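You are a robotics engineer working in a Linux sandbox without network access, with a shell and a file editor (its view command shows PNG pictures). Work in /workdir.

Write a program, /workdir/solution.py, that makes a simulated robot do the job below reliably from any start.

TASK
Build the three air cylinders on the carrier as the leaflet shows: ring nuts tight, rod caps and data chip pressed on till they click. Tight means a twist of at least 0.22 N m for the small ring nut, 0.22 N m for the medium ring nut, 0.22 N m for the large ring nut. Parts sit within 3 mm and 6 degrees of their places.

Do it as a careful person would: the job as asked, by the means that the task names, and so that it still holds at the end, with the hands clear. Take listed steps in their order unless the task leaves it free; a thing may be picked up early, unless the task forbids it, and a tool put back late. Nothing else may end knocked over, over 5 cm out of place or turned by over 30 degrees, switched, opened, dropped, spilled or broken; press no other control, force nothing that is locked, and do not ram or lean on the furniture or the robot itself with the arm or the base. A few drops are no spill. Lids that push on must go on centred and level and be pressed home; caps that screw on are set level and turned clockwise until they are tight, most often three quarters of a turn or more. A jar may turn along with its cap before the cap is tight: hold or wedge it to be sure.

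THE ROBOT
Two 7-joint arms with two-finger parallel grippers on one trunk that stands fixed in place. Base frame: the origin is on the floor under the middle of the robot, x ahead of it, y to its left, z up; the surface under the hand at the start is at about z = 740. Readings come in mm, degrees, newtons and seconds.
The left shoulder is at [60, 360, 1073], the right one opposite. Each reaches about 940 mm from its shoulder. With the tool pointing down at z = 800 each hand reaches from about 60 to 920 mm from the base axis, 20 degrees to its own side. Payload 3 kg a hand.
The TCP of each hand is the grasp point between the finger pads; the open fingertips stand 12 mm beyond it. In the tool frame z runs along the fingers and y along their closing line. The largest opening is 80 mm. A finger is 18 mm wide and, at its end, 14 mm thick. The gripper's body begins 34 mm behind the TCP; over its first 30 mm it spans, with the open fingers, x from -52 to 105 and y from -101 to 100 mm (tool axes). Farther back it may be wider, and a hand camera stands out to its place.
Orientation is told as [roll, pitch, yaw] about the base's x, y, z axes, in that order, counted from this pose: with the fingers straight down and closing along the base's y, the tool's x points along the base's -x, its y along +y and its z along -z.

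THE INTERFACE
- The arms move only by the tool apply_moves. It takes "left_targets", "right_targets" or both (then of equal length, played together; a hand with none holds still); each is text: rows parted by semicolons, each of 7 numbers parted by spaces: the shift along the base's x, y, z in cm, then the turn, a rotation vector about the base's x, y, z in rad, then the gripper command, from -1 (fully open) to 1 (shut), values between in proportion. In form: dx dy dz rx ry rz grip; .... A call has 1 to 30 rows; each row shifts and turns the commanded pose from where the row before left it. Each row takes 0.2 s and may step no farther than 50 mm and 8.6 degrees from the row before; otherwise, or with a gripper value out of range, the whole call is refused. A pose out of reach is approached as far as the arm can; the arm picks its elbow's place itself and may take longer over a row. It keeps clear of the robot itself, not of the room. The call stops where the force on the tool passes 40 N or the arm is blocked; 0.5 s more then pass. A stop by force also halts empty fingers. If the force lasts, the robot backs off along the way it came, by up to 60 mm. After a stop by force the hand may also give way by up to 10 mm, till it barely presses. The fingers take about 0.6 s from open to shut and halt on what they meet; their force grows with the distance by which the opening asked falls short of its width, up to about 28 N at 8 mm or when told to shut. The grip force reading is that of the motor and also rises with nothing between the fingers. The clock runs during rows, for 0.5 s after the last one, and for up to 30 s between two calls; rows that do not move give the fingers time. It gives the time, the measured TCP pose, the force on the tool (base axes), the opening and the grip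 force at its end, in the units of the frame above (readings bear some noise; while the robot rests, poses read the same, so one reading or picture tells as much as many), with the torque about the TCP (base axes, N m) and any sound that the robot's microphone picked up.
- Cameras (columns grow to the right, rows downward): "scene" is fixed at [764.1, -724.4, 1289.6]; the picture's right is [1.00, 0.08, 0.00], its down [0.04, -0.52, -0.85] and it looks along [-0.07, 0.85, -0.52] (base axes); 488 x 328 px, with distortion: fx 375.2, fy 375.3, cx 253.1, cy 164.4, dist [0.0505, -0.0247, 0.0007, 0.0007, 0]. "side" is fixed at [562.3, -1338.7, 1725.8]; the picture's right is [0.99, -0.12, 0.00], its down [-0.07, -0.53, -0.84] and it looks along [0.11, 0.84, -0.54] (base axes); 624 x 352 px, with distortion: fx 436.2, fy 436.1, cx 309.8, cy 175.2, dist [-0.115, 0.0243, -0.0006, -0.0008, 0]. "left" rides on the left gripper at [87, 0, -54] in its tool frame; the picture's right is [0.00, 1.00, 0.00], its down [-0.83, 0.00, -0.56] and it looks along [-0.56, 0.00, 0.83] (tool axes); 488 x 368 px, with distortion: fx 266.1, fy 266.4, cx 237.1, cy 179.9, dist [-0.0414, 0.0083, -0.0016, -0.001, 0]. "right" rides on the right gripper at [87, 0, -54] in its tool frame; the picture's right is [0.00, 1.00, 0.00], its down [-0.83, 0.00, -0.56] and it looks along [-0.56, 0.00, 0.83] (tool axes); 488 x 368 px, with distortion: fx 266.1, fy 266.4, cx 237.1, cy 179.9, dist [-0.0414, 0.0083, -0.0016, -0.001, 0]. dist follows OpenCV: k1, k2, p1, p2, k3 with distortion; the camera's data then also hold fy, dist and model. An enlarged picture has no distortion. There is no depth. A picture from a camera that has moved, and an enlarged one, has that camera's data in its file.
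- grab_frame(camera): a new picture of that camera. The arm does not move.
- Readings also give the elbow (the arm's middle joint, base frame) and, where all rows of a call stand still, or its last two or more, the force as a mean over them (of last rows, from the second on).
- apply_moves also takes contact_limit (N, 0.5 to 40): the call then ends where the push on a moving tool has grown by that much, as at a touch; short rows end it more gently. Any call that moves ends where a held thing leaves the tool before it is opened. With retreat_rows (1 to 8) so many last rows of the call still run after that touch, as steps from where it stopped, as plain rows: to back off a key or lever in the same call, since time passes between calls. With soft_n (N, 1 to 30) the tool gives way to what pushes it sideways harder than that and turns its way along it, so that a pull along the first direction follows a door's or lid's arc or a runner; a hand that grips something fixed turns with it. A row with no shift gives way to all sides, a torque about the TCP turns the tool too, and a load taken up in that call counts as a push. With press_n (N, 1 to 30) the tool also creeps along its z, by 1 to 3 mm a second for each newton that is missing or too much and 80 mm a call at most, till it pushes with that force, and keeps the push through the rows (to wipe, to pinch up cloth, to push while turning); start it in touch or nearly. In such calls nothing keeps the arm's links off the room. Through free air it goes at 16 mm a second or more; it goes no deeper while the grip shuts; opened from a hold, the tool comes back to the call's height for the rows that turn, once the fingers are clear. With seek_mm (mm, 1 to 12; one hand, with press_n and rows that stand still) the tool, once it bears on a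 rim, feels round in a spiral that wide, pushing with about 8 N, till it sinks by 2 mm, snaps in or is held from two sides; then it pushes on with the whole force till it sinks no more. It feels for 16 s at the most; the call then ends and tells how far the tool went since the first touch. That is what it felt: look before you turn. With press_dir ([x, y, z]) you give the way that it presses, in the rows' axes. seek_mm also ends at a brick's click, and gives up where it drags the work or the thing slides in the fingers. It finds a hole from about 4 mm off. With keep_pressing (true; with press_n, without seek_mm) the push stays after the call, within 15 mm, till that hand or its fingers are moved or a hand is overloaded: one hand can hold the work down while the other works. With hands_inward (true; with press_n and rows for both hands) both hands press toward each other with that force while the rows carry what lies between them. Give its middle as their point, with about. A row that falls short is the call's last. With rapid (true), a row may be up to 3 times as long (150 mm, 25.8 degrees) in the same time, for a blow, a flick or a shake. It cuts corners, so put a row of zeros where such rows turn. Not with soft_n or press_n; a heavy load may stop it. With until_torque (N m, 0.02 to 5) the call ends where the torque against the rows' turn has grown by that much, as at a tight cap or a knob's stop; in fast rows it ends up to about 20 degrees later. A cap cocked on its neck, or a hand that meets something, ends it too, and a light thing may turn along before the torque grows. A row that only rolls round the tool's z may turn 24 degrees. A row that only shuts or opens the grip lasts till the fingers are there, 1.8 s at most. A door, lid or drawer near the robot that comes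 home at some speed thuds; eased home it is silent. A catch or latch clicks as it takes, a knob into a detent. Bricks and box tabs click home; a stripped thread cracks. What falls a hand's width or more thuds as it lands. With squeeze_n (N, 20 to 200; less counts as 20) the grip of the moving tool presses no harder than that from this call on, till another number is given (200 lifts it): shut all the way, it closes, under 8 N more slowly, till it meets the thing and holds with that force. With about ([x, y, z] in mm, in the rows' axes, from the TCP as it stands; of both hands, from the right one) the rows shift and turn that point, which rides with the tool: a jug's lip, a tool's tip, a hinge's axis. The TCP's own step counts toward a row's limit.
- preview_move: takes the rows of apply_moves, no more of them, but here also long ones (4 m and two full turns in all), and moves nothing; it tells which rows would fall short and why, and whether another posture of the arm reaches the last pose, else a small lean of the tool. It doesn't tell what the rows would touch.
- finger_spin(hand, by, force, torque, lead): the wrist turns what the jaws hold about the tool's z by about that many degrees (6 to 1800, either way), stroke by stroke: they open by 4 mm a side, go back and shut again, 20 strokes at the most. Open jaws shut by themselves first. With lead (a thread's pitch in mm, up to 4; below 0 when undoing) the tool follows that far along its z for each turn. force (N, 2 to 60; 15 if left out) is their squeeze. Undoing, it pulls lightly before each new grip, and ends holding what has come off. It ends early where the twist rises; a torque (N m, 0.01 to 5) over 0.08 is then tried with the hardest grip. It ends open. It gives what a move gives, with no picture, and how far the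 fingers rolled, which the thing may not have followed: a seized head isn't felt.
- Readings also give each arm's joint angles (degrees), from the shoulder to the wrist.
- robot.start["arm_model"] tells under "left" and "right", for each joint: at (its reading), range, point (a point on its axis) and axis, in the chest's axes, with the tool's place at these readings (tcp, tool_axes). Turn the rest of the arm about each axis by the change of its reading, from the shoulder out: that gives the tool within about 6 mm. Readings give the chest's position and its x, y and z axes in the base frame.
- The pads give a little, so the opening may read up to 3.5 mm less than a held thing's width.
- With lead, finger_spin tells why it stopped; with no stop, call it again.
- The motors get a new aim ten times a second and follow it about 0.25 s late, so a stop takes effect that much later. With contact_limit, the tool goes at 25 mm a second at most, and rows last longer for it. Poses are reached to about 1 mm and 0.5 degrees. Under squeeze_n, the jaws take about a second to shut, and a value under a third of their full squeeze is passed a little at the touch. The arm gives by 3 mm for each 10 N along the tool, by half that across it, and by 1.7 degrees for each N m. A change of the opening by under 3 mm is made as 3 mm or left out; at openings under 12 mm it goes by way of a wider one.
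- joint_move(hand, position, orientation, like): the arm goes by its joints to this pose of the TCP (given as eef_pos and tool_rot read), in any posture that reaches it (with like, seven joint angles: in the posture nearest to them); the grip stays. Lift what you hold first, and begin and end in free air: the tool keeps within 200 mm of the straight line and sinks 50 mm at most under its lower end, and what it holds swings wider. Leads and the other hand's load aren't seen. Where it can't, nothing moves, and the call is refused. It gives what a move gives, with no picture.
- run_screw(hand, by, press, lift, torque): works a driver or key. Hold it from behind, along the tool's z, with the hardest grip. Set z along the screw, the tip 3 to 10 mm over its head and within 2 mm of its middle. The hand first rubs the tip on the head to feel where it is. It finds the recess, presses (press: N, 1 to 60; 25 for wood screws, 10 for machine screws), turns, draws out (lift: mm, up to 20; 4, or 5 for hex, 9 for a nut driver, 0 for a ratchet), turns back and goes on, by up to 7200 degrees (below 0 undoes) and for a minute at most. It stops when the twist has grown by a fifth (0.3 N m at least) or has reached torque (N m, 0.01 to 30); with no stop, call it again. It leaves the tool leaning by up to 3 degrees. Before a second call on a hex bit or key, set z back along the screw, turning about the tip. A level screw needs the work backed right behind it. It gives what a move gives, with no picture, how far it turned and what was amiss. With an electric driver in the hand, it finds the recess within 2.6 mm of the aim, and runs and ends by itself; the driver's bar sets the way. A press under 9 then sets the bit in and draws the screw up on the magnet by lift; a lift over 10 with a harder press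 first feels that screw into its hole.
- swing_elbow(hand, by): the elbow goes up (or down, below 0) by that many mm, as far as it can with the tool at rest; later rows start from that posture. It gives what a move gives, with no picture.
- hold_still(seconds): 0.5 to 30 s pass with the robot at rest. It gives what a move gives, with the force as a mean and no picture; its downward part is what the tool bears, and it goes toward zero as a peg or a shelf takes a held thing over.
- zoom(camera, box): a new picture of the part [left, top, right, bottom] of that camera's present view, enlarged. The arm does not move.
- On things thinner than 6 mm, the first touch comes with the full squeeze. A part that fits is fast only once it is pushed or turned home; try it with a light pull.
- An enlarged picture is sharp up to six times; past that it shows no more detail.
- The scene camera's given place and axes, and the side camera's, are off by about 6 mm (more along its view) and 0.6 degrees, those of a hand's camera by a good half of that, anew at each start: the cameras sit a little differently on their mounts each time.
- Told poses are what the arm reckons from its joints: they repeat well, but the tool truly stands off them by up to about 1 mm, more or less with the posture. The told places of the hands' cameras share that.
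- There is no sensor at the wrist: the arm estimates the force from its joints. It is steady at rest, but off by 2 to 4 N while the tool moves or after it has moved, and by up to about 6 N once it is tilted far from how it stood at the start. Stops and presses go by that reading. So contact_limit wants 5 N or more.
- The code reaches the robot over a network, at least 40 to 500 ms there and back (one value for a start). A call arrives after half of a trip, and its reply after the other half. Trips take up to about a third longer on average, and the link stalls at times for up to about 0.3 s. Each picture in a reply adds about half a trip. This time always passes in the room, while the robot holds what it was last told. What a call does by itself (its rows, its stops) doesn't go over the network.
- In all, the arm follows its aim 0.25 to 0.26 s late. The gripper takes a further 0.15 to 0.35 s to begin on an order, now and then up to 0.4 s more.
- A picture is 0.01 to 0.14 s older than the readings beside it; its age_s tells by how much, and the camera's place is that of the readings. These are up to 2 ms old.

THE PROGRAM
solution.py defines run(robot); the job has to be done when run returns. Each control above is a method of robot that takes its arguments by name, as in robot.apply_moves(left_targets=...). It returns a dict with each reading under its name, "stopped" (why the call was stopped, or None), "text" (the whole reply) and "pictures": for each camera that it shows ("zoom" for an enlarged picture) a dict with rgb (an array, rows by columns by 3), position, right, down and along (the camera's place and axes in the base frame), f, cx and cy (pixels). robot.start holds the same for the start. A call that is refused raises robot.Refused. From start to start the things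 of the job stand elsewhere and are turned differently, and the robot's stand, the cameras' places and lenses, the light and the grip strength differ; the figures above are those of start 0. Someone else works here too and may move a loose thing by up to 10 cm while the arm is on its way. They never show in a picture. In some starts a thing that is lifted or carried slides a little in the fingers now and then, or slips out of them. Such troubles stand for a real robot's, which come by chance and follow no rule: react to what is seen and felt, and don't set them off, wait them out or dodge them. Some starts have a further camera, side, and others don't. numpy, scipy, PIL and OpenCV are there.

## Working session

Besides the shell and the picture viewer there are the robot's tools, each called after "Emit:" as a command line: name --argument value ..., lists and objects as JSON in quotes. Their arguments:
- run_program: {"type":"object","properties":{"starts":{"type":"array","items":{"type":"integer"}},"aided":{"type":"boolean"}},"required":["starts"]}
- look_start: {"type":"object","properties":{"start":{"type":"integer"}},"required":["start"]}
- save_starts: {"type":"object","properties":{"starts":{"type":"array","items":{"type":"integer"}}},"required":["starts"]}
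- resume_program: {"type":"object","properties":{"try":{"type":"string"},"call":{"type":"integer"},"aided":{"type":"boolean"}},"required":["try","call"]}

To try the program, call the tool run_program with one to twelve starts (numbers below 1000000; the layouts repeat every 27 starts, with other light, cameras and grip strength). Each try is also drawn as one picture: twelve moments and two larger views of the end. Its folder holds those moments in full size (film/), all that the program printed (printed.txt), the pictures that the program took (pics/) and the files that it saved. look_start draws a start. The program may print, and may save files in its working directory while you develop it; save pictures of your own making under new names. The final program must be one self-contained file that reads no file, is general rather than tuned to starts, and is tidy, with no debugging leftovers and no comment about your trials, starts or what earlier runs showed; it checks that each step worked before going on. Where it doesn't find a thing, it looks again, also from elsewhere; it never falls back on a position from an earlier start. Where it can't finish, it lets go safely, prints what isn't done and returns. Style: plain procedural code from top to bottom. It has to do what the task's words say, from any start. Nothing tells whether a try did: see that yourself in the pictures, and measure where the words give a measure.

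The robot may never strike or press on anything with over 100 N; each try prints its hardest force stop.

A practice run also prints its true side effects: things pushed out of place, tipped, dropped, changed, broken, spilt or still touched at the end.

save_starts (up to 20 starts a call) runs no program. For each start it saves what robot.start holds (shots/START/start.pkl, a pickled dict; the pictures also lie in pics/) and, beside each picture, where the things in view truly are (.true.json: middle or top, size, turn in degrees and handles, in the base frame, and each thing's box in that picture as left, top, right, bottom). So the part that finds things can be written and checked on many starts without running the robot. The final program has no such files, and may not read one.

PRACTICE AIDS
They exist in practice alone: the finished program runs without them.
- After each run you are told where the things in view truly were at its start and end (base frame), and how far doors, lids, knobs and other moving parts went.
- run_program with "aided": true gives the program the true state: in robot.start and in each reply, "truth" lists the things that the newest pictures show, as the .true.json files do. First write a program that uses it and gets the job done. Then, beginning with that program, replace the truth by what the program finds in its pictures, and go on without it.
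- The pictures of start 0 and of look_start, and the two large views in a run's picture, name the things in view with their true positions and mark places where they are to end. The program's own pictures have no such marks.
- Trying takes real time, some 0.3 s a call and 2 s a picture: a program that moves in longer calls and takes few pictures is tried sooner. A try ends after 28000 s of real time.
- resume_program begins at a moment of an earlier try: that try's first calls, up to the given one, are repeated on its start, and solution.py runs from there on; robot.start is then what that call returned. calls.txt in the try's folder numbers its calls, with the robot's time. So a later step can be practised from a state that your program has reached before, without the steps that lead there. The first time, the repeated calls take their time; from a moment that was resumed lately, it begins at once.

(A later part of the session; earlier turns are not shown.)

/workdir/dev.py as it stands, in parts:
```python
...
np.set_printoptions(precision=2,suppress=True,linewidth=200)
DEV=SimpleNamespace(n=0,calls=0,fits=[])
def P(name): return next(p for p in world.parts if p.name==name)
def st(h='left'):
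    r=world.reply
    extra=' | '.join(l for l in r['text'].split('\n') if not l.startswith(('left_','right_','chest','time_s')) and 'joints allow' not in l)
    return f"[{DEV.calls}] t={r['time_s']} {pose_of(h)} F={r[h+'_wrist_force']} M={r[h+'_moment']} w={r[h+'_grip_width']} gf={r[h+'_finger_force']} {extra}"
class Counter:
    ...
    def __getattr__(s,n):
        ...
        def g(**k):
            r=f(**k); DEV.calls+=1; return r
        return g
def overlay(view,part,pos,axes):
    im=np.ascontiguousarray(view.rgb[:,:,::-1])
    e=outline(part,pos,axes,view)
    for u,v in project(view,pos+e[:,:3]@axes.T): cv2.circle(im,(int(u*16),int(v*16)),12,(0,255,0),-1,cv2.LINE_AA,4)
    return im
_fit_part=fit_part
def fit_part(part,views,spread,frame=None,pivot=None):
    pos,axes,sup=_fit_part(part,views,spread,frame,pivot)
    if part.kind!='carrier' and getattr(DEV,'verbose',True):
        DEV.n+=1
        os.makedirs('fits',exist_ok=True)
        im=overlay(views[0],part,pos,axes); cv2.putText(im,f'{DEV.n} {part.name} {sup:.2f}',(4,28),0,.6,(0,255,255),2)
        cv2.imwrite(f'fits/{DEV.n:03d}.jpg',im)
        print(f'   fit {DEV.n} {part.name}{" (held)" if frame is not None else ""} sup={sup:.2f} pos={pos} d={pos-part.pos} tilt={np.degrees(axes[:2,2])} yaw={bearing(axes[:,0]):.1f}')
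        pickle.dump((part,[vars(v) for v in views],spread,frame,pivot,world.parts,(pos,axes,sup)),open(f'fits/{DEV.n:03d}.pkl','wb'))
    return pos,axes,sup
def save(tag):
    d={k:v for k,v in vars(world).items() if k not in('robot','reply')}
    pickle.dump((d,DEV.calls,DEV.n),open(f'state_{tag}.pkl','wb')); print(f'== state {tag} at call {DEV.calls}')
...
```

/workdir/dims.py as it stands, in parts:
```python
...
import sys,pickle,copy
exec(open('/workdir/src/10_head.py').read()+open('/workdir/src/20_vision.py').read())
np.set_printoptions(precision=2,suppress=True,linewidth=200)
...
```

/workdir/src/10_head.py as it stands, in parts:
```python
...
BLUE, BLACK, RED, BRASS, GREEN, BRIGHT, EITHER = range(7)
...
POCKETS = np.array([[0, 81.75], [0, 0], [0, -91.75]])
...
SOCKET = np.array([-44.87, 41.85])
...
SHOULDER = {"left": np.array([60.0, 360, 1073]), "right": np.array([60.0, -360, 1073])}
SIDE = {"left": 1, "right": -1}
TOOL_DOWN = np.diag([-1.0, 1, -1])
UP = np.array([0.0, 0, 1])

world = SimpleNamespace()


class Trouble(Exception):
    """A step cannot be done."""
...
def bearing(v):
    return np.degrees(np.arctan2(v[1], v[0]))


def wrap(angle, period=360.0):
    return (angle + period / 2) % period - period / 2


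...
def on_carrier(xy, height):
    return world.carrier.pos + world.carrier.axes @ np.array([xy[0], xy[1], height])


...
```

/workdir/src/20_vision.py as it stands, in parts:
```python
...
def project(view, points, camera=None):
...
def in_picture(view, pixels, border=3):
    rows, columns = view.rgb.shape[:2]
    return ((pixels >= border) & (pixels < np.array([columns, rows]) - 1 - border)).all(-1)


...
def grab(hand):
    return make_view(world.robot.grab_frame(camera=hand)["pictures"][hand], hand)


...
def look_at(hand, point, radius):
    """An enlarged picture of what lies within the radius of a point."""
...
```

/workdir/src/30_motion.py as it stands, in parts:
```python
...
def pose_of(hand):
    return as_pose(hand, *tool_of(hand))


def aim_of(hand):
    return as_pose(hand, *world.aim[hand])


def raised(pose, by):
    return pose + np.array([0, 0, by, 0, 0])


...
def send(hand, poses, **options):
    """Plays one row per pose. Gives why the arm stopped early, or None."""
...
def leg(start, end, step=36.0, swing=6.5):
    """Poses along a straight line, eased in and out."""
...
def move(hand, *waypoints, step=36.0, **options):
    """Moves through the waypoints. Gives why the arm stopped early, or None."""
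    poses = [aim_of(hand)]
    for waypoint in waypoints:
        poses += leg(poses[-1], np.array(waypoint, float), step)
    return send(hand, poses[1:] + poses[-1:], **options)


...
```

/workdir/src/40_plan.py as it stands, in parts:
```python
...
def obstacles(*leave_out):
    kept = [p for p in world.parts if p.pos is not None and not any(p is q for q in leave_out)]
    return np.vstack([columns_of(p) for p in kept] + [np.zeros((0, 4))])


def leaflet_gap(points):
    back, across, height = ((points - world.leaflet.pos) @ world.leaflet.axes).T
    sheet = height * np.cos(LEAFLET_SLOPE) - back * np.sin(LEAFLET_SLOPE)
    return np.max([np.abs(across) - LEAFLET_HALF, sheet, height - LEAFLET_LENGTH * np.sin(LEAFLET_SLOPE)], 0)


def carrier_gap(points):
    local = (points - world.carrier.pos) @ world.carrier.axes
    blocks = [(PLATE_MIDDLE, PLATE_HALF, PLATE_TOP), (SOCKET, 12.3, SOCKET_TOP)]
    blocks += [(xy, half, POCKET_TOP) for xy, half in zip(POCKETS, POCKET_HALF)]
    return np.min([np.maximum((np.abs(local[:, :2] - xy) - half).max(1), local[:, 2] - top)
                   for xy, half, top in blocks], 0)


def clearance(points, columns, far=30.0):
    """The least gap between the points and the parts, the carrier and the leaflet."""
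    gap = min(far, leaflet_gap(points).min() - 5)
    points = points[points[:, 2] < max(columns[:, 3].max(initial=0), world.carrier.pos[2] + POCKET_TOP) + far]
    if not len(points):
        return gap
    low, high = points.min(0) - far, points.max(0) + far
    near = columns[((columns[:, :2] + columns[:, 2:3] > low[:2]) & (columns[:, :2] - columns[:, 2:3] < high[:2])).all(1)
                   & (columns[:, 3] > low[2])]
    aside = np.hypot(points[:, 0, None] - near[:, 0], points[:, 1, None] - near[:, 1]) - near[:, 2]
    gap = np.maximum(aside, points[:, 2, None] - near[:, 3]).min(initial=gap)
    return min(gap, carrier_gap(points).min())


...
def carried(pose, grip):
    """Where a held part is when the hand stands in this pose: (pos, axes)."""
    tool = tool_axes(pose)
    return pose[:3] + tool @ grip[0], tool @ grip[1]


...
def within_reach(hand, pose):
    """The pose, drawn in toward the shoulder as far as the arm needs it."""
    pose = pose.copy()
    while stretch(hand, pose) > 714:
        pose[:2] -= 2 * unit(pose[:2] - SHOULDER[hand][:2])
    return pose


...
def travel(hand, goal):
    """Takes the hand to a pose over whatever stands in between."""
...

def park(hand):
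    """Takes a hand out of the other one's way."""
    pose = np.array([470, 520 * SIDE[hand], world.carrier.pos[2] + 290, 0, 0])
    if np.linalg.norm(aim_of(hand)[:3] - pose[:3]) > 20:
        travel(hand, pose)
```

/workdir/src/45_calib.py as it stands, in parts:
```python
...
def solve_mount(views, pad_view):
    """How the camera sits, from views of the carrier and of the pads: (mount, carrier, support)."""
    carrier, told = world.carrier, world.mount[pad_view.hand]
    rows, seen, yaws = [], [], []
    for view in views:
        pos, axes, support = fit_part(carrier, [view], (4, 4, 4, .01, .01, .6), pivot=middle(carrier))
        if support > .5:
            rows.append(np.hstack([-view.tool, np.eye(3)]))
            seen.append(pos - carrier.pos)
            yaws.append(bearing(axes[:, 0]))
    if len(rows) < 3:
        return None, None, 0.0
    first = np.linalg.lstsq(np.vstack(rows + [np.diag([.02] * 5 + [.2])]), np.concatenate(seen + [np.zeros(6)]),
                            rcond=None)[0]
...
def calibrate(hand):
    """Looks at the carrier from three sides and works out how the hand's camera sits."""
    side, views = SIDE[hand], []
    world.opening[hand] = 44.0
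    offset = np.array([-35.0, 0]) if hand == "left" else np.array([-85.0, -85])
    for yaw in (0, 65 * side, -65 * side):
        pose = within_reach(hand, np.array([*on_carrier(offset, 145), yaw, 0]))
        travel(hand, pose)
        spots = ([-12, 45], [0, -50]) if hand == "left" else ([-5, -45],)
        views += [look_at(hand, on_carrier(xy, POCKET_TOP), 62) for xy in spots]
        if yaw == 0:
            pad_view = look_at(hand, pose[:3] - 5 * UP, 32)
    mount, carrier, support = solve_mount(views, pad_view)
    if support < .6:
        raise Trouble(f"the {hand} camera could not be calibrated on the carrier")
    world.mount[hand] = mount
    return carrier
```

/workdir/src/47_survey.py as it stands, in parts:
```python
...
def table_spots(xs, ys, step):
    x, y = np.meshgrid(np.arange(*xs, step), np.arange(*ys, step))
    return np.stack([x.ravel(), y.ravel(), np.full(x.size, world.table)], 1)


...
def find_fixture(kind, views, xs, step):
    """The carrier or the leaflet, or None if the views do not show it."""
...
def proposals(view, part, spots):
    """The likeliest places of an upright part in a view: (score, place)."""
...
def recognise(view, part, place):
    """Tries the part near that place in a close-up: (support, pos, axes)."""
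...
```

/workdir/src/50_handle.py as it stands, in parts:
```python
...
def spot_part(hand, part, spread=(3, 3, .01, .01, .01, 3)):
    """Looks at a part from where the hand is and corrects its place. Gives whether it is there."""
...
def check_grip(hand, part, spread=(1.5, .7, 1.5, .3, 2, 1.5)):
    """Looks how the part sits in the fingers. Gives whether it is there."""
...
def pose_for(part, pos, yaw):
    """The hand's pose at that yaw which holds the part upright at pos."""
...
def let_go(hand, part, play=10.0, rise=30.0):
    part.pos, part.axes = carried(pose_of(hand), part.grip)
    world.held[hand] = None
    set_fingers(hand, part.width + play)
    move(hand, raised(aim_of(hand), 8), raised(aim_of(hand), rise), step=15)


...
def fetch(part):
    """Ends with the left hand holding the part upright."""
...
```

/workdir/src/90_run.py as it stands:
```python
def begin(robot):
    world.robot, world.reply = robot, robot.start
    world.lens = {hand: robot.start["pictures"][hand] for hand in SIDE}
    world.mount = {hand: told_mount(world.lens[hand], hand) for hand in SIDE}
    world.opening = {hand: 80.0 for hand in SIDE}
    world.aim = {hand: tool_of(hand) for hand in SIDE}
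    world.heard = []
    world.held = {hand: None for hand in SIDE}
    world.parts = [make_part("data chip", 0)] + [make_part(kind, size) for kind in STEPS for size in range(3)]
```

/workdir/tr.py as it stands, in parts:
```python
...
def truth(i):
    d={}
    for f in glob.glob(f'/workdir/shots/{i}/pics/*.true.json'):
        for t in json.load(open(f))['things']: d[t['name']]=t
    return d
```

```bash
cd /workdir && cat >> src/47_survey.py <<'EOF'
def missing():
    return [part for part in world.parts if part.pos is None]


def open_spots(view):
    """Places on the table that the view shows and where a loose part may stand."""
    spots = table_spots((500, 1020), (-420, 720), 2.5)
    spots = spots[in_picture(view, project(view, spots))]
    back = (spots - world.leaflet.pos) @ world.leaflet.axes[:, 0]
    sight = view.eye + (spots - view.eye) * np.array([.55, .7, .85, 1])[:, None, None]
    covered = (back > -5) & (leaflet_gap(sight.reshape(-1, 3)).reshape(4, -1) < 8).any(0)
    return spots[~covered & (carrier_gap(spots) > 6)]


def find_parts(hand):
    """Looks for the missing parts from where the hand is."""
    view = grab(hand)
    spots = open_spots(view)
    ranked = [(score, part, place) for part in missing() for score, place in proposals(view, part, spots)]
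    for score, part, place in sorted(ranked, key=lambda r: -r[0]):
        known = obstacles()
        taken = (np.hypot(*(known[:, :2] - place[:2]).T) < known[:, 2] + .5 * part.radius).any()
        if score < (.08 if part.kind == "piston" else .2) or part.pos is not None or taken:
            continue
        close = look_at(hand, place + part.height / 2 * UP, max(part.radius + .35 * part.height + 14, 42))
        dark = (BLACK, EITHER)
        rivals = [p for p in world.parts if not p.fitted and all(p is not held for held in world.held.values())
                  and (p.colour == part.colour or p.colour in dark and part.colour in dark)]
        (support, pos, axes), winner = max(((recognise(close, p, place), p) for p in rivals), key=lambda r: r[0][0])
        if support > (.82 if winner.kind == "rod cap" or winner.pos is not None else .7):
            winner.pos, winner.axes = pos, axes


def look_out(hand, x, y, yaw=0.0):
    world.opening[hand] = 80.0
    travel(hand, within_reach(hand, np.array([x, y, world.table + 270, yaw, 0])))


def search():
    """Looks round the table from one place after another until every part is found."""
    for hand, x, y, yaw in LOOKOUTS:
        if missing():
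            park(OTHER[hand])
            look_out(hand, x, y, yaw)
            find_parts(hand)
    if missing():
        raise Trouble(f"the {missing()[0].name} is nowhere to be seen")


def survey():
    """Finds the carrier, calibrates both cameras on it, and finds the leaflet and the parts."""
    world.carrier = find_fixture("carrier", [grab("left")], (600, 920), 4.0)
    for x, y in ((600, 200), (640, 60), (640, 380)):
        if world.carrier is None:
            send("right", leg(aim_of("right"), parking("right")))
            send("left", leg(aim_of("left"), np.array([x, y, world.table + 270, 0, 0])))
            world.carrier = find_fixture("carrier", [grab("left")], (600, 920), 4.0)
    if world.carrier is None:
        raise Trouble("the carrier is nowhere to be seen")
    park("left")
    calibrate("right")
    look_out("right", 590, -130)
    calibrate("left")
    views = [grab("right")]
    for x, y in ((600, 300), (680, 170), (680, 420)):
        if world.leaflet is None:
            look_out("left", x, y)
            views.append(grab("left"))
            world.leaflet = find_fixture("leaflet", views, (760, 1100), 6.0)
    if world.leaflet is None:
        raise Trouble("the leaflet is nowhere to be seen")
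    find_parts("right")
    find_parts("left")
    search()
    world.front = min(part.pos[0] for part in world.parts)


EOF
python3 - <<'EOF'
p='/workdir/src/10_head.py'; s=open(p).read()
s=s.replace('''SIDE = {"left": 1, "right": -1}
''','''SIDE = {"left": 1, "right": -1}
OTHER = {"left": "right", "right": "left"}
LOOKOUTS = (("left", 640, 520, 0), ("left", 740, 420, 20), ("right", 690, -200, -15), ("right", 640, 0, 0),
            ("left", 520, 380, 0), ("right", 520, -240, 0), ("left", 600, 140, 0), ("left", 720, 600, -50),
            ("right", 700, -330, 50), ("left", 740, 250, 50), ("left", 700, 150, -50))
''')
open(p,'w').write(s)
p='/workdir/src/40_plan.py'; s=open(p).read()
s=s.replace('''def leaflet_gap(points):
''','''def leaflet_gap(points):
    if world.leaflet is None:
        return np.full(len(points), np.inf)
''')
s=s.replace("world.carrier.pos[2]","world.table")
a=s.index('def park')
s=s[:a]+'''def parking(hand):
    return np.array([470, 500 * SIDE[hand], world.table + 280, 0, 0])


def park(hand):
    """Takes a hand out of the other one's way."""
    if np.linalg.norm(aim_of(hand)[:3] - parking(hand)[:3]) > 20:
        travel(hand, parking(hand))


'''
open(p,'w').write(s)
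for f in ('20_vision','50_handle'):
    p=f'/workdir/src/{f}.py'; s=open(p).read(); s=s.replace("world.carrier.pos[2]","world.table"); open(p,'w').write(s)
p='/workdir/src/45_calib.py'; s=open(p).read()
s=s.replace('''    world.mount[hand] = mount
    return carrier
''','''    world.mount[hand], world.carrier, world.table = mount, carrier, carrier.pos[2]
''').replace("(4, 4, 4, .01, .01, .6)","(6, 6, 5, .01, .01, .6)")
open(p,'w').write(s)
p='/workdir/src/90_run.py'; s=open(p).read()
s=s.replace('''    world.heard = []
''','''    world.heard = []
    world.table, world.carrier, world.leaflet = 740.0, None, None
''')
open(p,'w').write(s)
EOF
cat > src/60_build.py <<'EOF'
# ---------------------------------------------------------------- fitting the parts

# Heights of a part's foot over the table: where it first meets the work, and where it sits.
ENTRY = {"data chip": 18, "barrel": 20, "piston": 74, "spring": 118, "guide bush": 118, "ring nut": 118, "rod cap": 118}
SEAT = {"data chip": 12, "barrel": 12, "piston": 22, "spring": 34, "guide bush": 68, "ring nut": 64, "rod cap": 106}


def part_of(kind, size):
    return next(part for part in world.parts if (part.kind, part.size) == (kind, size))


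def place_of(part, height):
    """A point at that height on the axis along which the part goes in."""
    if part.kind in ("data chip", "barrel"):
        return on_carrier(SOCKET if part.kind == "data chip" else POCKETS[part.size], height)
    base = part_of("barrel" if part.kind in ("piston", "ring nut") else "piston", part.size)
    return np.array([*base.pos[:2], world.table + height])


def fitting_pose(part, height):
    """The left hand's pose that has the part on its axis, with its foot at that height."""
    yaw = bearing(world.carrier.axes[:, 0])
    if part.foot:
        yaw = wrap(yaw - bearing((TOOL_DOWN @ part.grip[1])[:, 0]) + 10, 90) - 10
    return pose_for(part, place_of(part, height), yaw)


def foot_of(part):
    return carried(pose_of("left"), part.grip)[0]


def line_up(part):
    """Brings the held part just over its place."""
    entry = ENTRY[part.kind]
    travel("left", fitting_pose(part, entry + 12))
    if not check_grip("left", part):
        raise Trouble(f"the {part.name} sits askew in the fingers")
    goal = fitting_pose(part, entry + 5)
    move("left", goal, step=4)
    for height in (3.5, 2.5):
        error = (place_of(part, 0) - foot_of(part))[:2]
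        if np.linalg.norm(error) < .55:
            break
        goal = aim_of("left") + np.array([*(.8 * error), world.table + entry + height - foot_of(part)[2], 0, 0])
        move("left", goal)


def lower(part, height, limit=9):
    """Lowers the held part's foot to that height. Gives by how much it has stopped short."""
    start = aim_of("left")
    way = foot_of(part)[2] - world.table - height
    slow = min(way, 10.0)
    poses = leg(start, raised(start, -slow), 2.5)
    if way > slow:
        poses += leg(poses[-1], raised(start, -way), 5)
    send("left", poses + poses[-1:], contact_limit=limit)
    return foot_of(part)[2] - world.table - height


def release(part, height):
    let_go("left", part, 10, 22 if part.kind != "spring" else 40)
    part.pos, part.fitted = place_of(part, height), True
    part.axes = world.carrier.axes


EOF
cat > x8.py <<'EOF'
def rel(part): return foot_of(part)-place_of(part,0)
def run(robot):
    t0=time.time()
    begin(Counter(robot)); DEV.verbose=False
    survey(); DEV.verbose=True
    print('survey',world.reply['time_s'],round(time.time()-t0),world.carrier.pos,world.leaflet.pos,bearing(world.leaflet.axes[:,0]))
    for t in robot.start.get('truth',[]):
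        d=P(t['name']).pos[:2]-t['centre'][:2]
        if np.linalg.norm(d)>1.8: print('  off',t['name'],d)
    save('survey')
    for part in world.parts:
        fetch(part); line_up(part); print('LINED',part.name,rel(part),st())
        if part.kind=='ring nut': break
        if part.kind=='spring': short=lower(part,56)
        else: short=lower(part,SEAT[part.kind]-.8)
        print('LOW',round(short,1),rel(part),st())
        if part.kind=='data chip': send('left',[aim_of('left')]*8,press_n=22); print(rel(part),st())
        release(part,SEAT[part.kind])
        if part.kind!='spring': spot_part('left',part,(.8,.8,.01,.01,.01,.01))
    save('nut')
EOF
python3 - <<'EOF'
p='/workdir/dev.py'; s=open(p).read()
s=s.replace('''            r=f(**k); DEV.calls+=1; return r
''','''            r=f(**k); DEV.calls+=1
            for t in r.get('truth',[]) if isinstance(r,dict) else []:
                c=np.array(t['centre'],float); old=DEV.truth.get(t['name']); DEV.truth[t['name']]=c
                held=any(p is not None and p.name==t['name'] for p in world.held.values())
                if old is not None and np.linalg.norm(c-old)>3 and not held and t['name'] not in DEV.was: print(f'!! [{DEV.calls}] moved',t['name'],old,'->',c,{k:v for k,v in t.items() if k not in('name','centre','box')})
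                (DEV.was.add if held else DEV.was.discard)(t['name'])
            DEV.was|={p.name for p in world.held.values() if p is not None}
            if r.get('stopped') or 'heard' in r['text']: print(f'!  [{DEV.calls}]',r.get('stopped'),[l for l in r['text'].splitlines() if l.startswith('heard')])
            return r
''').replace("fits=[])","fits=[],truth={},was=set())").replace("part.kind!='carrier'","part.kind not in('carrier','leaflet')")
open(p,'w').write(s)
EOF
./mk.sh dev.py x8.py
```

```text
1287 solution.py
```

Emit:
run_program --starts '[0,1,2,3,4,5]' --aided true

```text
start 0: the program did not end by itself; ended at 19 s after 9 calls; force stops 0; side effects: none; picture: runs/011_start0/film.png
truly, at the start (base frame, mm): small barrel middle [730.0, 349.0, 771.0], turned -114.0 degrees; small piston middle [665.0, -43.0, 788.0], turned -95.0 degrees; small spring middle [735.0, 577.0, 757.0], turned -88.0 degrees; small guide bush middle [759.0, 526.0, 751.0], turned -73.0 degrees; medium barrel middle [810.0, -78.0, 771.0], turned -101.0 degrees; medium piston middle [574.0, 393.0, 788.0], turned -87.0 degrees; medium spring middle [611.0, -137.0, 757.0], turned -117.0 degrees; medium guide bush middle [844.0, 375.0, 751.0], turned -64.0 degrees; large barrel middle [730.0, -55.0, 771.0], turned -71.0 degrees; large piston middle [615.0, 301.0, 788.0], turned -109.0 degrees; large spring middle [574.0, -81.0, 757.0], turned -110.0 degrees; large guide bush middle [828.0, 451.0, 751.0], turned -91.0 degrees; small ring nut middle [796.0, -169.0, 748.0], turned -102.0 degrees; small rod cap middle [683.0, -194.0, 748.0], turned -94.0 degrees; medium ring nut middle [659.0, 550.0, 748.0], turned -84.0 degrees; medium rod cap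 middle [790.0, -250.0, 748.0], turned -113.0 degrees
truly, at the end (base frame, mm): small barrel middle [730.0, 349.0, 771.0], turned -114.0 degrees; small piston middle [665.0, -43.0, 788.0], turned -95.0 degrees; small spring middle [735.0, 577.0, 757.0], turned -88.0 degrees; small guide bush middle [759.0, 526.0, 751.0], turned -73.0 degrees; medium barrel middle [810.0, -78.0, 771.0], turned -101.0 degrees; medium piston middle [574.0, 393.0, 788.0], turned -87.0 degrees; medium spring middle [611.0, -137.0, 757.0], turned -117.0 degrees; medium guide bush middle [844.0, 375.0, 751.0], turned -64.0 degrees; large barrel middle [730.0, -55.0, 771.0], turned -71.0 degrees; large piston middle [615.0, 301.0, 788.0], turned -109.0 degrees; large spring middle [574.0, -81.0, 757.0], turned -110.0 degrees; large guide bush middle [828.0, 451.0, 751.0], turned -91.0 degrees; small ring nut middle [796.0, -169.0, 748.0], turned -102.0 degrees; small rod cap middle [683.0, -194.0, 748.0], turned -94.0 degrees; medium ring nut middle [659.0, 550.0, 748.0], turned -84.0 degrees; medium rod cap middle [790.0, -250.0, 748.0], turned -113.0 degrees

start 1: the program did not end by itself; ended at 18 s after 9 calls; force stops 0; side effects: none; picture: runs/011_start1/film.png
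truly, at the start (base frame, mm): small barrel middle [797.0, 371.0, 771.0], turned -75.0 degrees; small piston middle [610.0, -71.0, 788.0], turned -100.0 degrees; small spring middle [700.0, 429.0, 757.0], turned -96.0 degrees; small guide bush middle [600.0, 457.0, 751.0], turned -118.0 degrees; medium barrel middle [771.0, -36.0, 771.0], turned -98.0 degrees; medium piston middle [554.0, 277.0, 788.0], turned -56.0 degrees; medium spring middle [654.0, -66.0, 757.0], turned -61.0 degrees; medium guide bush middle [635.0, 366.0, 751.0], turned -66.0 degrees; large barrel middle [632.0, 37.0, 771.0], turned -83.0 degrees; large piston middle [721.0, 372.0, 788.0], turned -119.0 degrees; large spring middle [601.0, -178.0, 757.0], turned -119.0 degrees; large guide bush middle [830.0, 440.0, 751.0], turned -102.0 degrees; small ring nut middle [858.0, -120.0, 748.0], turned -54.0 degrees; small rod cap middle [553.0, -143.0, 748.0], turned -67.0 degrees; medium ring nut middle [602.0, 551.0, 748.0], turned -97.0 degrees; medium rod cap middle [813.0, -203.0, 748.0], turned -59.0 degrees
truly, at the end (base frame, mm): small barrel middle [797.0, 371.0, 771.0], turned -75.0 degrees; small piston middle [610.0, -71.0, 788.0], turned -100.0 degrees; small spring middle [700.0, 429.0, 757.0], turned -96.0 degrees; small guide bush middle [600.0, 457.0, 751.0], turned -118.0 degrees; medium barrel middle [771.0, -36.0, 771.0], turned -98.0 degrees; medium piston middle [554.0, 277.0, 788.0], turned -56.0 degrees; medium spring middle [654.0, -66.0, 757.0], turned -61.0 degrees; medium guide bush middle [635.0, 366.0, 751.0], turned -66.0 degrees; large barrel middle [632.0, 37.0, 771.0], turned -83.0 degrees; large piston middle [721.0, 372.0, 788.0], turned -119.0 degrees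; large spring middle [601.0, -178.0, 757.0], turned -119.0 degrees; large guide bush middle [830.0, 440.0, 751.0], turned -102.0 degrees; small ring nut middle [858.0, -120.0, 748.0], turned -54.0 degrees; small rod cap middle [553.0, -143.0, 748.0], turned -67.0 degrees; medium ring nut middle [602.0, 551.0, 748.0], turned -97.0 degrees; medium rod cap middle [813.0, -203.0, 748.0], turned -59.0 degrees

start 2: the program ran to its end; ended at 594 s after 306 calls; force stops 0; side effects: cyl small nut is still touched; picture: runs/011_start2/film.png
truly, at the start (base frame, mm): small barrel middle [828.0, 378.0, 771.0], turned -71.0 degrees; small piston middle [583.0, 5.0, 788.0], turned -107.0 degrees; small spring middle [691.0, 492.0, 757.0], turned -100.0 degrees; small guide bush middle [627.0, 417.0, 751.0], turned -83.0 degrees; medium barrel middle [815.0, -77.0, 771.0], turned -108.0 degrees; medium piston middle [717.0, 324.0, 788.0], turned -83.0 degrees; medium spring middle [622.0, -157.0, 757.0], turned -77.0 degrees; medium guide bush middle [763.0, 444.0, 751.0], turned -95.0 degrees; large barrel middle [740.0, -70.0, 771.0], turned -87.0 degrees; large piston middle [643.0, 291.0, 788.0], turned -93.0 degrees; large spring middle [592.0, -70.0, 757.0], turned -75.0 degrees; large guide bush middle [911.0, 370.0, 751.0], turned -113.0 degrees; small ring nut middle [814.0, -184.0, 748.0], turned -84.0 degrees; small rod cap middle [722.0, -138.0, 748.0], turned -101.0 degrees; medium ring nut middle [650.0, 571.0, 748.0], turned -101.0 degrees; medium rod cap middle [705.0, -187.0, 748.0], turned -96.0 degrees
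truly, at the end (base frame, mm): small barrel middle [766.0, 242.0, 783.0], turned -90.0 degrees; small piston middle [766.0, 242.0, 810.0], turned -74.0 degrees; small spring middle [765.0, 242.0, 791.0], turned -111.0 degrees; small guide bush middle [766.0, 242.0, 819.0], turned -88.0 degrees; medium barrel middle [766.0, 160.0, 783.0], turned -90.0 degrees; medium piston middle [766.0, 160.0, 810.0], turned -70.0 degrees; medium spring middle [766.0, 160.0, 791.0], turned -34.0 degrees; medium guide bush middle [766.0, 160.0, 819.0], turned -101.0 degrees; large barrel middle [766.0, 68.0, 783.0], turned 0.0 degrees; large piston middle [766.0, 68.0, 810.0], turned -87.0 degrees; large spring middle [767.0, 67.0, 791.0], turned -36.0 degrees; large guide bush middle [766.0, 68.0, 819.0], turned -134.0 degrees; small ring nut middle [766.0, 242.0, 870.0], turned -46.0 degrees; small rod cap middle [722.0, -138.0, 748.0], turned -101.0 degrees; medium ring nut middle [650.0, 571.0, 748.0], turned -101.0 degrees; medium rod cap middle [705.0, -187.0, 748.0], turned -96.0 degrees
 w=20.2 gf=20.0 
   fit 65 medium guide bush sup=1.00 pos=[765.73 159.87 807.85] d=[-0.14  0.02 -0.  ] tilt=[-0. -0.] yaw=0.1
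   fit 66 large guide bush sup=0.96 pos=[910.37 370.28 739.85] d=[-1.55 -1.   -0.  ] tilt=[ 0. -0.] yaw=0.0
   fit 67 large guide bush sup=0.87 pos=[909.27 370.16 739.84] d=[-1.1  -0.12 -0.  ] tilt=[ 0. -0.] yaw=-0.0
   fit 68 large guide bush (held) sup=1.00 pos=[910.81 369.88 754.64] d=[ 1.74 -0.48 -0.5 ] tilt=[ 0.03 -0.03] yaw=0.0
   fit 69 large guide bush (held) sup=1.00 pos=[789.89 374.97 753.09] d=[ 0.18 -0.   -0.05] tilt=[ 0.02 -0.05] yaw=0.0
   fit 70 large guide bush sup=0.95 pos=[789.57 375.13 739.85] d=[-0.71  0.1  -0.  ] tilt=[0. 0.] yaw=0.0
   fit 71 large guide bush sup=1.00 pos=[789.52 375.05 739.85] d=[-0.04 -0.08 -0.  ] tilt=[0. 0.] yaw=0.0
   fit 72 large guide bush (held) sup=0.91 pos=[789.25 375.17 754.49] d=[ 0.18  0.11 -0.15] tilt=[ 0.1  -0.01] yaw=0.0
   fit 73 large guide bush (held) sup=0.89 pos=[766.49  67.39 870.  ] d=[ 0.2  -0.07 -0.09] tilt=[ 0.45 -0.13] yaw=-21.4
LINED large guide bush [  0.23   0.21 123.25] [277] t=530.9 [766.4  67.6 886.9  -0.1   0.3] F=[0.6, -0.7, 0.6] M=[-0.07, -0.19, 0.18] w=24.1 gf=19.8 
LOW 0.6 [ 0.03  0.11 67.85] [278] t=535.5 [766.2  67.5 831.5  -0.1   0.3] F=[-0.6, -2.0, 0.5] M=[0.12, -0.16, 0.23] w=24.1 gf=20.5 
   fit 74 large guide bush sup=0.90 pos=[765.76  67.26 807.85] d=[-0.69 -0.03 -0.  ] tilt=[-0. -0.] yaw=0.1
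   fit 75 small ring nut sup=0.94 pos=[ 814.37 -183.72  739.85] d=[0.26 0.79 0.  ] tilt=[0. 0.] yaw=-0.0
   fit 76 small ring nut sup=0.87 pos=[ 814.42 -183.61  739.85] d=[0.05 0.11 0.  ] tilt=[0. 0.] yaw=-0.0
   fit 77 small ring nut (held) sup=0.92 pos=[ 813.93 -183.85  754.86] d=[-0.59 -0.14  0.41] tilt=[ 0.11 -0.01] yaw=0.0
   fit 78 small ring nut (held) sup=0.97 pos=[ 655.67 -104.49  754.13] d=[ 0.03 -0.04 -0.03] tilt=[ 0.14 -0.  ] yaw=0.0
   fit 79 small ring nut sup=0.99 pos=[ 656.12 -104.68  739.85] d=[ 0.25 -0.09 -0.  ] tilt=[ 0. -0.] yaw=0.0
   fit 80 small ring nut sup=0.99 pos=[ 656.53 -103.84  739.85] d=[ 0.41  0.84 -0.  ] tilt=[ 0. -0.] yaw=0.0
   fit 81 small ring nut (held) sup=0.93 pos=[ 656.63 -103.77  755.  ] d=[ 0.27 -0.21 -0.25] tilt=[-0.24  0.25] yaw=0.0
   fit 82 small ring nut (held) sup=0.94 pos=[766.76 243.91 870.95] d=[ 0.27 -0.01 -0.15] tilt=[-0.53 -0.26] yaw=37.9
LINED small ring nut [ -0.15   0.29 121.61] [306] t=593.9 [765.2 242.3 883.7  -0.    0.4] F=[1.0, 0.2, 0.4] M=[-0.09, -0.1, 0.13] w=40.3 gf=20.1 
== state nut at call 306

start 3: the program ran to its end; ended at 657 s after 313 calls; force stops 0; side effects: cyl small nut is still touched; picture: runs/011_start3/film.png
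truly, at the start (base frame, mm): small barrel middle [893.0, 348.0, 771.0], turned -68.0 degrees; small piston middle [580.0, -14.0, 788.0], turned -92.0 degrees; small spring middle [766.0, 493.0, 757.0], turned -99.0 degrees; small guide bush middle [647.0, 449.0, 751.0], turned -97.0 degrees; medium barrel middle [803.0, -49.0, 771.0], turned -88.0 degrees; medium piston middle [647.0, 358.0, 788.0], turned -76.0 degrees; medium spring middle [673.0, -173.0, 757.0], turned -114.0 degrees; medium guide bush middle [711.0, 462.0, 751.0], turned -114.0 degrees; large barrel middle [715.0, -38.0, 771.0], turned -84.0 degrees; large piston middle [727.0, 376.0, 788.0], turned -90.0 degrees; large spring middle [570.0, -73.0, 757.0], turned -127.0 degrees; large guide bush middle [860.0, 427.0, 751.0], turned -90.0 degrees; small ring nut middle [795.0, -116.0, 748.0], turned -79.0 degrees; small rod cap middle [561.0, -161.0, 748.0], turned -120.0 degrees; medium ring nut middle [648.0, 588.0, 748.0], turned -67.0 degrees; medium rod cap middle [830.0, -269.0, 748.0], turned -55.0 degrees
truly, at the end (base frame, mm): small barrel middle [766.0, 242.0, 783.0], turned -90.0 degrees; small piston middle [766.0, 241.0, 810.0], turned -56.0 degrees; small spring middle [766.0, 241.0, 791.0], turned -109.0 degrees; small guide bush middle [766.0, 242.0, 819.0], turned -105.0 degrees; medium barrel middle [766.0, 160.0, 783.0], turned 0.0 degrees; medium piston middle [766.0, 160.0, 810.0], turned -76.0 degrees; medium spring middle [765.0, 160.0, 791.0], turned -76.0 degrees; medium guide bush middle [766.0, 160.0, 819.0], turned -123.0 degrees; large barrel middle [766.0, 68.0, 783.0], turned -90.0 degrees; large piston middle [766.0, 68.0, 810.0], turned -91.0 degrees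; large spring middle [765.0, 67.0, 791.0], turned -86.0 degrees; large guide bush middle [765.0, 68.0, 819.0], turned -95.0 degrees; small ring nut middle [765.0, 242.0, 872.0], turned -45.0 degrees; small rod cap middle [561.0, -161.0, 748.0], turned -120.0 degrees; medium ring nut middle [648.0, 588.0, 748.0], turned -67.0 degrees; medium rod cap middle [830.0, -269.0, 748.0], turned -55.0 degrees
2, 0.02] w=20.5 gf=41.5 
   fit 69 medium guide bush sup=1.00 pos=[764.92 160.08 808.18] d=[-0.82 -0.06 -0.  ] tilt=[-0. -0.] yaw=0.2
   fit 70 large guide bush sup=0.96 pos=[858.95 426.84 740.18] d=[-0.38 -1.8  -0.  ] tilt=[ 0. -0.] yaw=0.0
   fit 71 large guide bush sup=1.00 pos=[859.48 426.67 740.18] d=[ 0.53 -0.17 -0.  ] tilt=[0. 0.] yaw=-0.0
   fit 72 large guide bush (held) sup=1.00 pos=[859.84 426.31 754.66] d=[ 0.67 -0.03 -0.22] tilt=[-0.1   0.23] yaw=-0.0
   fit 73 large guide bush (held) sup=1.00 pos=[785.42 419.71 752.8 ] d=[ 0.   -0.03 -0.05] tilt=[0.26 0.25] yaw=0.1
   fit 74 large guide bush sup=0.98 pos=[785.42 419.49 740.18] d=[-0.44 -0.02 -0.  ] tilt=[ 0. -0.] yaw=0.1
   fit 75 large guide bush sup=1.00 pos=[784.99 418.97 740.18] d=[-0.43 -0.52 -0.  ] tilt=[ 0. -0.] yaw=0.1
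   fit 76 large guide bush (held) sup=0.95 pos=[785.36 419.33 754.65] d=[ 0.58  0.06 -0.43] tilt=[ 0.24 -0.03] yaw=0.1
   fit 77 large guide bush (held) sup=0.91 pos=[765.52  67.73 869.32] d=[ 0.3  -0.05 -0.03] tilt=[-0.11  0.29] yaw=-4.6
LINED large guide bush [ -0.19   0.2  122.14] [285] t=591.5 [765.1  68.3 885.1   0.   -0.3] F=[-0.1, 0.4, -1.2] M=[-0.16, 0.2, -0.13] w=24.5 gf=40.8 
LOW 0.4 [ 0.21 -0.2  67.64] [286] t=596.1 [765.5  67.9 830.6   0.   -0.3] F=[-0.3, -0.3, -1.0] M=[-0.09, 0.1, 0.17] w=24.5 gf=41.0 
   fit 78 large guide bush sup=1.00 pos=[765.31  67.97 808.18] d=[-0.5   0.05 -0.  ] tilt=[ 0. -0.] yaw=0.2
   fit 79 small ring nut sup=0.99 pos=[ 794.37 -116.05  740.18] d=[-0.17  1.28 -0.  ] tilt=[0. 0.] yaw=-0.0
   fit 80 small ring nut sup=0.97 pos=[ 794.56 -116.86  740.18] d=[ 0.19 -0.81  0.  ] tilt=[0. 0.] yaw=-0.0
   fit 81 small ring nut (held) sup=0.99 pos=[ 794.19 -116.9   755.63] d=[-0.37 -0.14  0.25] tilt=[0.24 0.07] yaw=0.0
   fit 82 small ring nut (held) sup=0.98 pos=[680.4  -90.5  754.32] d=[-0.    0.   -0.01] tilt=[-0.06  0.05] yaw=-0.1
   fit 83 small ring nut sup=0.98 pos=[680.97 -90.42 740.18] d=[ 0.6  0.3 -0. ] tilt=[ 0. -0.] yaw=-0.1
   fit 84 small ring nut sup=0.99 pos=[679.97 -91.   740.18] d=[-1.   -0.58 -0.  ] tilt=[ 0. -0.] yaw=-0.1
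   fit 85 small ring nut (held) sup=0.95 pos=[680.12 -91.42 755.37] d=[ 0.07 -0.09 -0.11] tilt=[0.01 0.25] yaw=-0.1
   fit 86 small ring nut (held) sup=0.96 pos=[765.25 241.79 870.58] d=[ 0.24 -0.03 -0.09] tilt=[-0.76 -0.1 ] yaw=35.8
LINED small ring nut [ -0.39  -0.37 123.4 ] [313] t=657.0 [764.7 242.  884.6   0.1   0.1] F=[-1.0, 0.3, -1.9] M=[-0.2, 0.07, 0.03] w=40.0 gf=40.9 
== state nut at call 313

start 4: the program ran to its end; ended at 490 s after 305 calls; force stops 0; side effects: cyl small nut is still touched; picture: runs/011_start4/film.png
truly, at the start (base frame, mm): small barrel middle [921.0, 365.0, 771.0], turned -116.0 degrees; small piston middle [693.0, -94.0, 788.0], turned -62.0 degrees; small spring middle [745.0, 587.0, 757.0], turned -116.0 degrees; small guide bush middle [568.0, 415.0, 751.0], turned -60.0 degrees; medium barrel middle [762.0, -52.0, 771.0], turned -116.0 degrees; medium piston middle [652.0, 319.0, 788.0], turned -73.0 degrees; medium spring middle [639.0, -111.0, 757.0], turned -84.0 degrees; medium guide bush middle [697.0, 425.0, 751.0], turned -65.0 degrees; large barrel middle [641.0, 48.0, 771.0], turned -89.0 degrees; large piston middle [714.0, 347.0, 788.0], turned -72.0 degrees; large spring middle [587.0, -83.0, 757.0], turned -123.0 degrees; large guide bush middle [809.0, 443.0, 751.0], turned -105.0 degrees; small ring nut middle [796.0, -125.0, 748.0], turned -107.0 degrees; small rod cap middle [599.0, -267.0, 748.0], turned -55.0 degrees; medium ring nut middle [559.0, 528.0, 748.0], turned -105.0 degrees; medium rod cap middle [843.0, -244.0, 748.0], turned -76.0 degrees
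truly, at the end (base frame, mm): small barrel middle [766.0, 242.0, 783.0], turned 180.0 degrees; small piston middle [766.0, 242.0, 810.0], turned -26.0 degrees; small spring middle [766.0, 243.0, 791.0], turned -135.0 degrees; small guide bush middle [766.0, 242.0, 819.0], turned -66.0 degrees; medium barrel middle [766.0, 160.0, 783.0], turned -90.0 degrees; medium piston middle [766.0, 161.0, 810.0], turned -69.0 degrees; medium spring middle [766.0, 161.0, 791.0], turned -44.0 degrees; medium guide bush middle [766.0, 161.0, 819.0], turned -71.0 degrees; large barrel middle [766.0, 68.0, 783.0], turned -90.0 degrees; large piston middle [766.0, 68.0, 810.0], turned -70.0 degrees; large spring middle [765.0, 68.0, 791.0], turned -79.0 degrees; large guide bush middle [765.0, 68.0, 819.0], turned -111.0 degrees; small ring nut middle [766.0, 242.0, 869.0], turned -73.0 degrees; small rod cap middle [599.0, -267.0, 748.0], turned -55.0 degrees; medium ring nut middle [559.0, 528.0, 748.0], turned -105.0 degrees; medium rod cap middle [843.0, -244.0, 748.0], turned -76.0 degrees
pos=[696.34 426.18 754.84] d=[ 0.26  0.05 -0.14] tilt=[-0.08 -0.06] yaw=0.0
   fit 68 medium guide bush (held) sup=1.00 pos=[766.02 160.62 870.16] d=[ 0.16 -0.02  0.02] tilt=[-0.72 -0.18] yaw=-5.4
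LINED medium guide bush [ -0.07   0.28 121.38] [260] t=408.2 [765.8 161.6 884.5   0.3   0.2] F=[4.2, -1.7, 0.5] M=[0.06, 0.26, -0.14] w=19.9 gf=42.1 
LOW 0.8 [-0.07 -0.22 67.98] [261] t=412.4 [765.8 161.1 831.1   0.3   0.2] F=[0.9, -2.4, 2.0] M=[-0.11, 0.05, -0.1] w=19.9 gf=42.0 
   fit 69 medium guide bush sup=1.00 pos=[765.74 161.25 807.69] d=[-0.25 -0.14  0.  ] tilt=[-0. -0.] yaw=0.3
   fit 70 large guide bush sup=1.00 pos=[808.81 443.39 739.69] d=[ 0.34 -2.02 -0.  ] tilt=[-0. -0.] yaw=-0.0
   fit 71 large guide bush sup=1.00 pos=[808.87 442.07 739.68] d=[ 0.06 -1.33 -0.  ] tilt=[-0. -0.] yaw=0.0
   fit 72 large guide bush (held) sup=1.00 pos=[809.1  442.63 754.21] d=[ 0.47  0.01 -0.27] tilt=[-0.01  0.11] yaw=0.0
   fit 73 large guide bush (held) sup=0.97 pos=[765.42  67.41 870.24] d=[ 0.12  0.01 -0.07] tilt=[-0.03  0.52] yaw=-6.4
LINED large guide bush [ -0.51   0.4  120.15] [276] t=434.0 [764.6  68.8 883.8  -0.1  -0.1] F=[0.1, -1.6, 3.7] M=[0.14, 0.09, -0.17] w=24.1 gf=42.3 
LOW 0.8 [ 0.29  0.4  67.95] [277] t=438.2 [765.4  68.8 831.6  -0.1  -0.1] F=[2.0, -2.8, 3.6] M=[0.24, 0.11, -0.13] w=24.1 gf=42.4 
   fit 74 large guide bush sup=1.00 pos=[765.34  68.77 807.69] d=[-0.49  0.39  0.  ] tilt=[-0.  0.] yaw=0.3
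   fit 75 small ring nut sup=0.89 pos=[ 796.98 -123.34  739.69] d=[-0.31  0.65  0.  ] tilt=[0. 0.] yaw=-0.0
   fit 76 small ring nut sup=0.73 pos=[ 797.   -123.13  739.69] d=[0.02 0.21 0.  ] tilt=[-0. -0.] yaw=-0.0
   fit 77 small ring nut (held) sup=0.98 pos=[ 796.17 -123.14  755.81] d=[-1.23 -0.31  0.83] tilt=[0.15 0.07] yaw=-0.0
   fit 78 small ring nut (held) sup=0.98 pos=[693.26 -75.53 754.16] d=[-0.05 -0.    0.05] tilt=[0.06 0.04] yaw=-0.0
   fit 79 small ring nut sup=0.99 pos=[694.04 -75.53 739.69] d=[ 0.46 -0.42 -0.  ] tilt=[ 0. -0.] yaw=0.0
   fit 80 small ring nut sup=0.94 pos=[693.82 -76.01 739.69] d=[-0.22 -0.48  0.  ] tilt=[ 0. -0.] yaw=0.0
   fit 81 small ring nut (held) sup=0.96 pos=[693.18 -76.   754.31] d=[-0.34  0.21  0.23] tilt=[ 0.09 -0.01] yaw=0.0
   fit 82 small ring nut (held) sup=0.96 pos=[766.34 241.66 869.77] d=[ 0.11  0.01 -0.04] tilt=[-0.2  -0.15] yaw=34.6
LINED small ring nut [  0.12  -0.31 121.49] [305] t=489.5 [766.7 242.3 882.3  -0.1   0.1] F=[1.4, -1.8, 1.0] M=[0.14, 0.01, -0.08] w=40.1 gf=42.5 
== state nut at call 305

start 5: the program crashed; ended at 144 s after 94 calls; force stops 0; side effects: none; picture: runs/011_start5/film.png
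truly, at the start (base frame, mm): small barrel middle [794.0, 376.0, 771.0], turned -62.0 degrees; small piston middle [572.0, -44.0, 788.0], turned -82.0 degrees; small spring middle [650.0, 547.0, 757.0], turned -107.0 degrees; small guide bush middle [610.0, 401.0, 751.0], turned -118.0 degrees; medium barrel middle [768.0, -74.0, 771.0], turned -136.0 degrees; medium piston middle [586.0, 339.0, 788.0], turned -82.0 degrees; medium spring middle [700.0, -157.0, 757.0], turned -108.0 degrees; medium guide bush middle [715.0, 469.0, 751.0], turned -108.0 degrees; large barrel middle [686.0, -84.0, 771.0], turned -64.0 degrees; large piston middle [696.0, 379.0, 788.0], turned -128.0 degrees; large spring middle [554.0, -158.0, 757.0], turned -94.0 degrees; large guide bush middle [830.0, 445.0, 751.0], turned -112.0 degrees; small ring nut middle [878.0, -47.0, 748.0], turned -58.0 degrees; small rod cap middle [630.0, -216.0, 748.0], turned -67.0 degrees; medium ring nut middle [574.0, 527.0, 748.0], turned -104.0 degrees; medium rod cap middle [747.0, -154.0, 748.0], turned -102.0 degrees
truly, at the end (base frame, mm): small barrel middle [766.0, 242.0, 783.0], turned -90.0 degrees; small piston middle [572.0, -44.0, 788.0], turned -82.0 degrees; small spring middle [650.0, 547.0, 757.0], turned -107.0 degrees; small guide bush middle [610.0, 401.0, 751.0], turned -118.0 degrees; medium barrel middle [659.0, 14.0, 771.0], turned -136.0 degrees; medium piston middle [586.0, 339.0, 788.0], turned -82.0 degrees; medium spring middle [700.0, -157.0, 757.0], turned -108.0 degrees; medium guide bush middle [715.0, 469.0, 751.0], turned -108.0 degrees; large barrel middle [686.0, -84.0, 771.0], turned -64.0 degrees; large piston middle [696.0, 379.0, 788.0], turned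 -128.0 degrees; large spring middle [554.0, -158.0, 757.0], turned -94.0 degrees; large guide bush middle [830.0, 445.0, 751.0], turned -112.0 degrees; small ring nut middle [878.0, -47.0, 748.0], turned -58.0 degrees; small rod cap middle [630.0, -216.0, 748.0], turned -67.0 degrees; medium ring nut middle [574.0, 527.0, 748.0], turned -104.0 degrees; medium rod cap middle [747.0, -154.0, 748.0], turned -102.0 degrees
1.2 [721.3 200.8 775.4   0.3  -0. ] F=[0.2, -0.3, 4.8] M=[0.1, 0.07, 0.02] w=16.4 gf=41.3 
!  [59] None ['heard: snap']
[ 0.79 -0.01 10.64] [59] t=83.4 [721.8 201.  773.3   0.4   0.2] F=[-6.2, 2.9, 20.4] M=[0.08, 0.06, 0.01] w=16.4 gf=40.9 heard: snap
   fit 5 data chip sup=1.00 pos=[721.07 200.64 753.13] d=[-0.22 -0.03 -0.  ] tilt=[0. 0.] yaw=0.2
   fit 6 small barrel sup=0.93 pos=[795.08 374.77 741.13] d=[-0.39 -1.16  0.  ] tilt=[-0. -0.] yaw=27.7
   fit 7 small barrel sup=0.96 pos=[794.58 374.58 741.13] d=[-0.49 -0.19 -0.  ] tilt=[-0. -0.] yaw=27.5
   fit 8 small barrel (held) sup=0.93 pos=[795.09 375.18 755.38] d=[ 0.31  0.3  -0.35] tilt=[ 0.02 -0.07] yaw=27.8
   fit 9 small barrel (held) sup=0.92 pos=[765.74 241.04 773.37] d=[-0.08 -0.05  0.19] tilt=[-0.13  0.26] yaw=0.1
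LINED small barrel [ 0.11  0.61 22.24] [74] t=103.3 [766.5 242.  817.5   3.5  -0. ] F=[1.5, 1.1, -0.5] M=[-0.1, 0.0, 0.11] w=32.2 gf=41.0 
LOW 0.9 [ 0.29  0.23 12.14] [75] t=105.5 [766.4 241.6 807.4   3.4   0.3] F=[4.4, 1.8, 0.9] M=[-0.15, -0.15, 0.09] w=32.2 gf=40.9 
   fit 10 small barrel sup=0.88 pos=[765.86 241.02 753.13] d=[-0.18  0.3   0.  ] tilt=[ 0. -0.] yaw=0.2
   fit 11 medium barrel sup=0.57 pos=[767.3  -74.1  741.13] d=[-0.84 -0.07 -0.  ] tilt=[ 0. -0.] yaw=13.9
   fit 12 medium barrel sup=0.48 pos=[767.09 -74.28 741.13] d=[-0.21 -0.18 -0.  ] tilt=[ 0. -0.] yaw=14.5
   fit 13 medium barrel (held) sup=0.69 pos=[767.43 -74.63 755.21] d=[ 0.65  0.05 -0.81] tilt=[0.4  0.28] yaw=16.5
   fit 14 medium barrel (held) sup=0.69 pos=[614.92  45.26 754.28] d=[ 0.29  0.19 -0.03] tilt=[0.22 0.14] yaw=15.3
!! [93] moved medium barrel [615.  45. 771.] -> [659.  14. 771.] {'size': [42.0, 42.0, 62.0], 'yaw': -136.0, 'tilt': 0, 'foot_top_z': [740.0, 802.0]}
   fit 15 medium barrel sup=0.19 pos=[618.75  49.01 741.13] d=[ 3.65  3.81 -0.  ] tilt=[ 0. -0.] yaw=17.5
Traceback (most recent call last):
  File "solution.py", line 1279, in run
    fetch(part); line_up(part); print('LINED',part.name,rel(part),st())
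    ~~~~~^^^^^^
  File "solution.py", line 1142, in fetch
    pick("left", part, *upright[0][2:])
    ~~~~^^^^^^^^^^^^^^^^^^^^^^^^^^^^^^^
  File "solution.py", line 1062, in pick
    raise Lost(part, "is not where it was")
<run_path>.Lost: the medium barrel is not where it was
```

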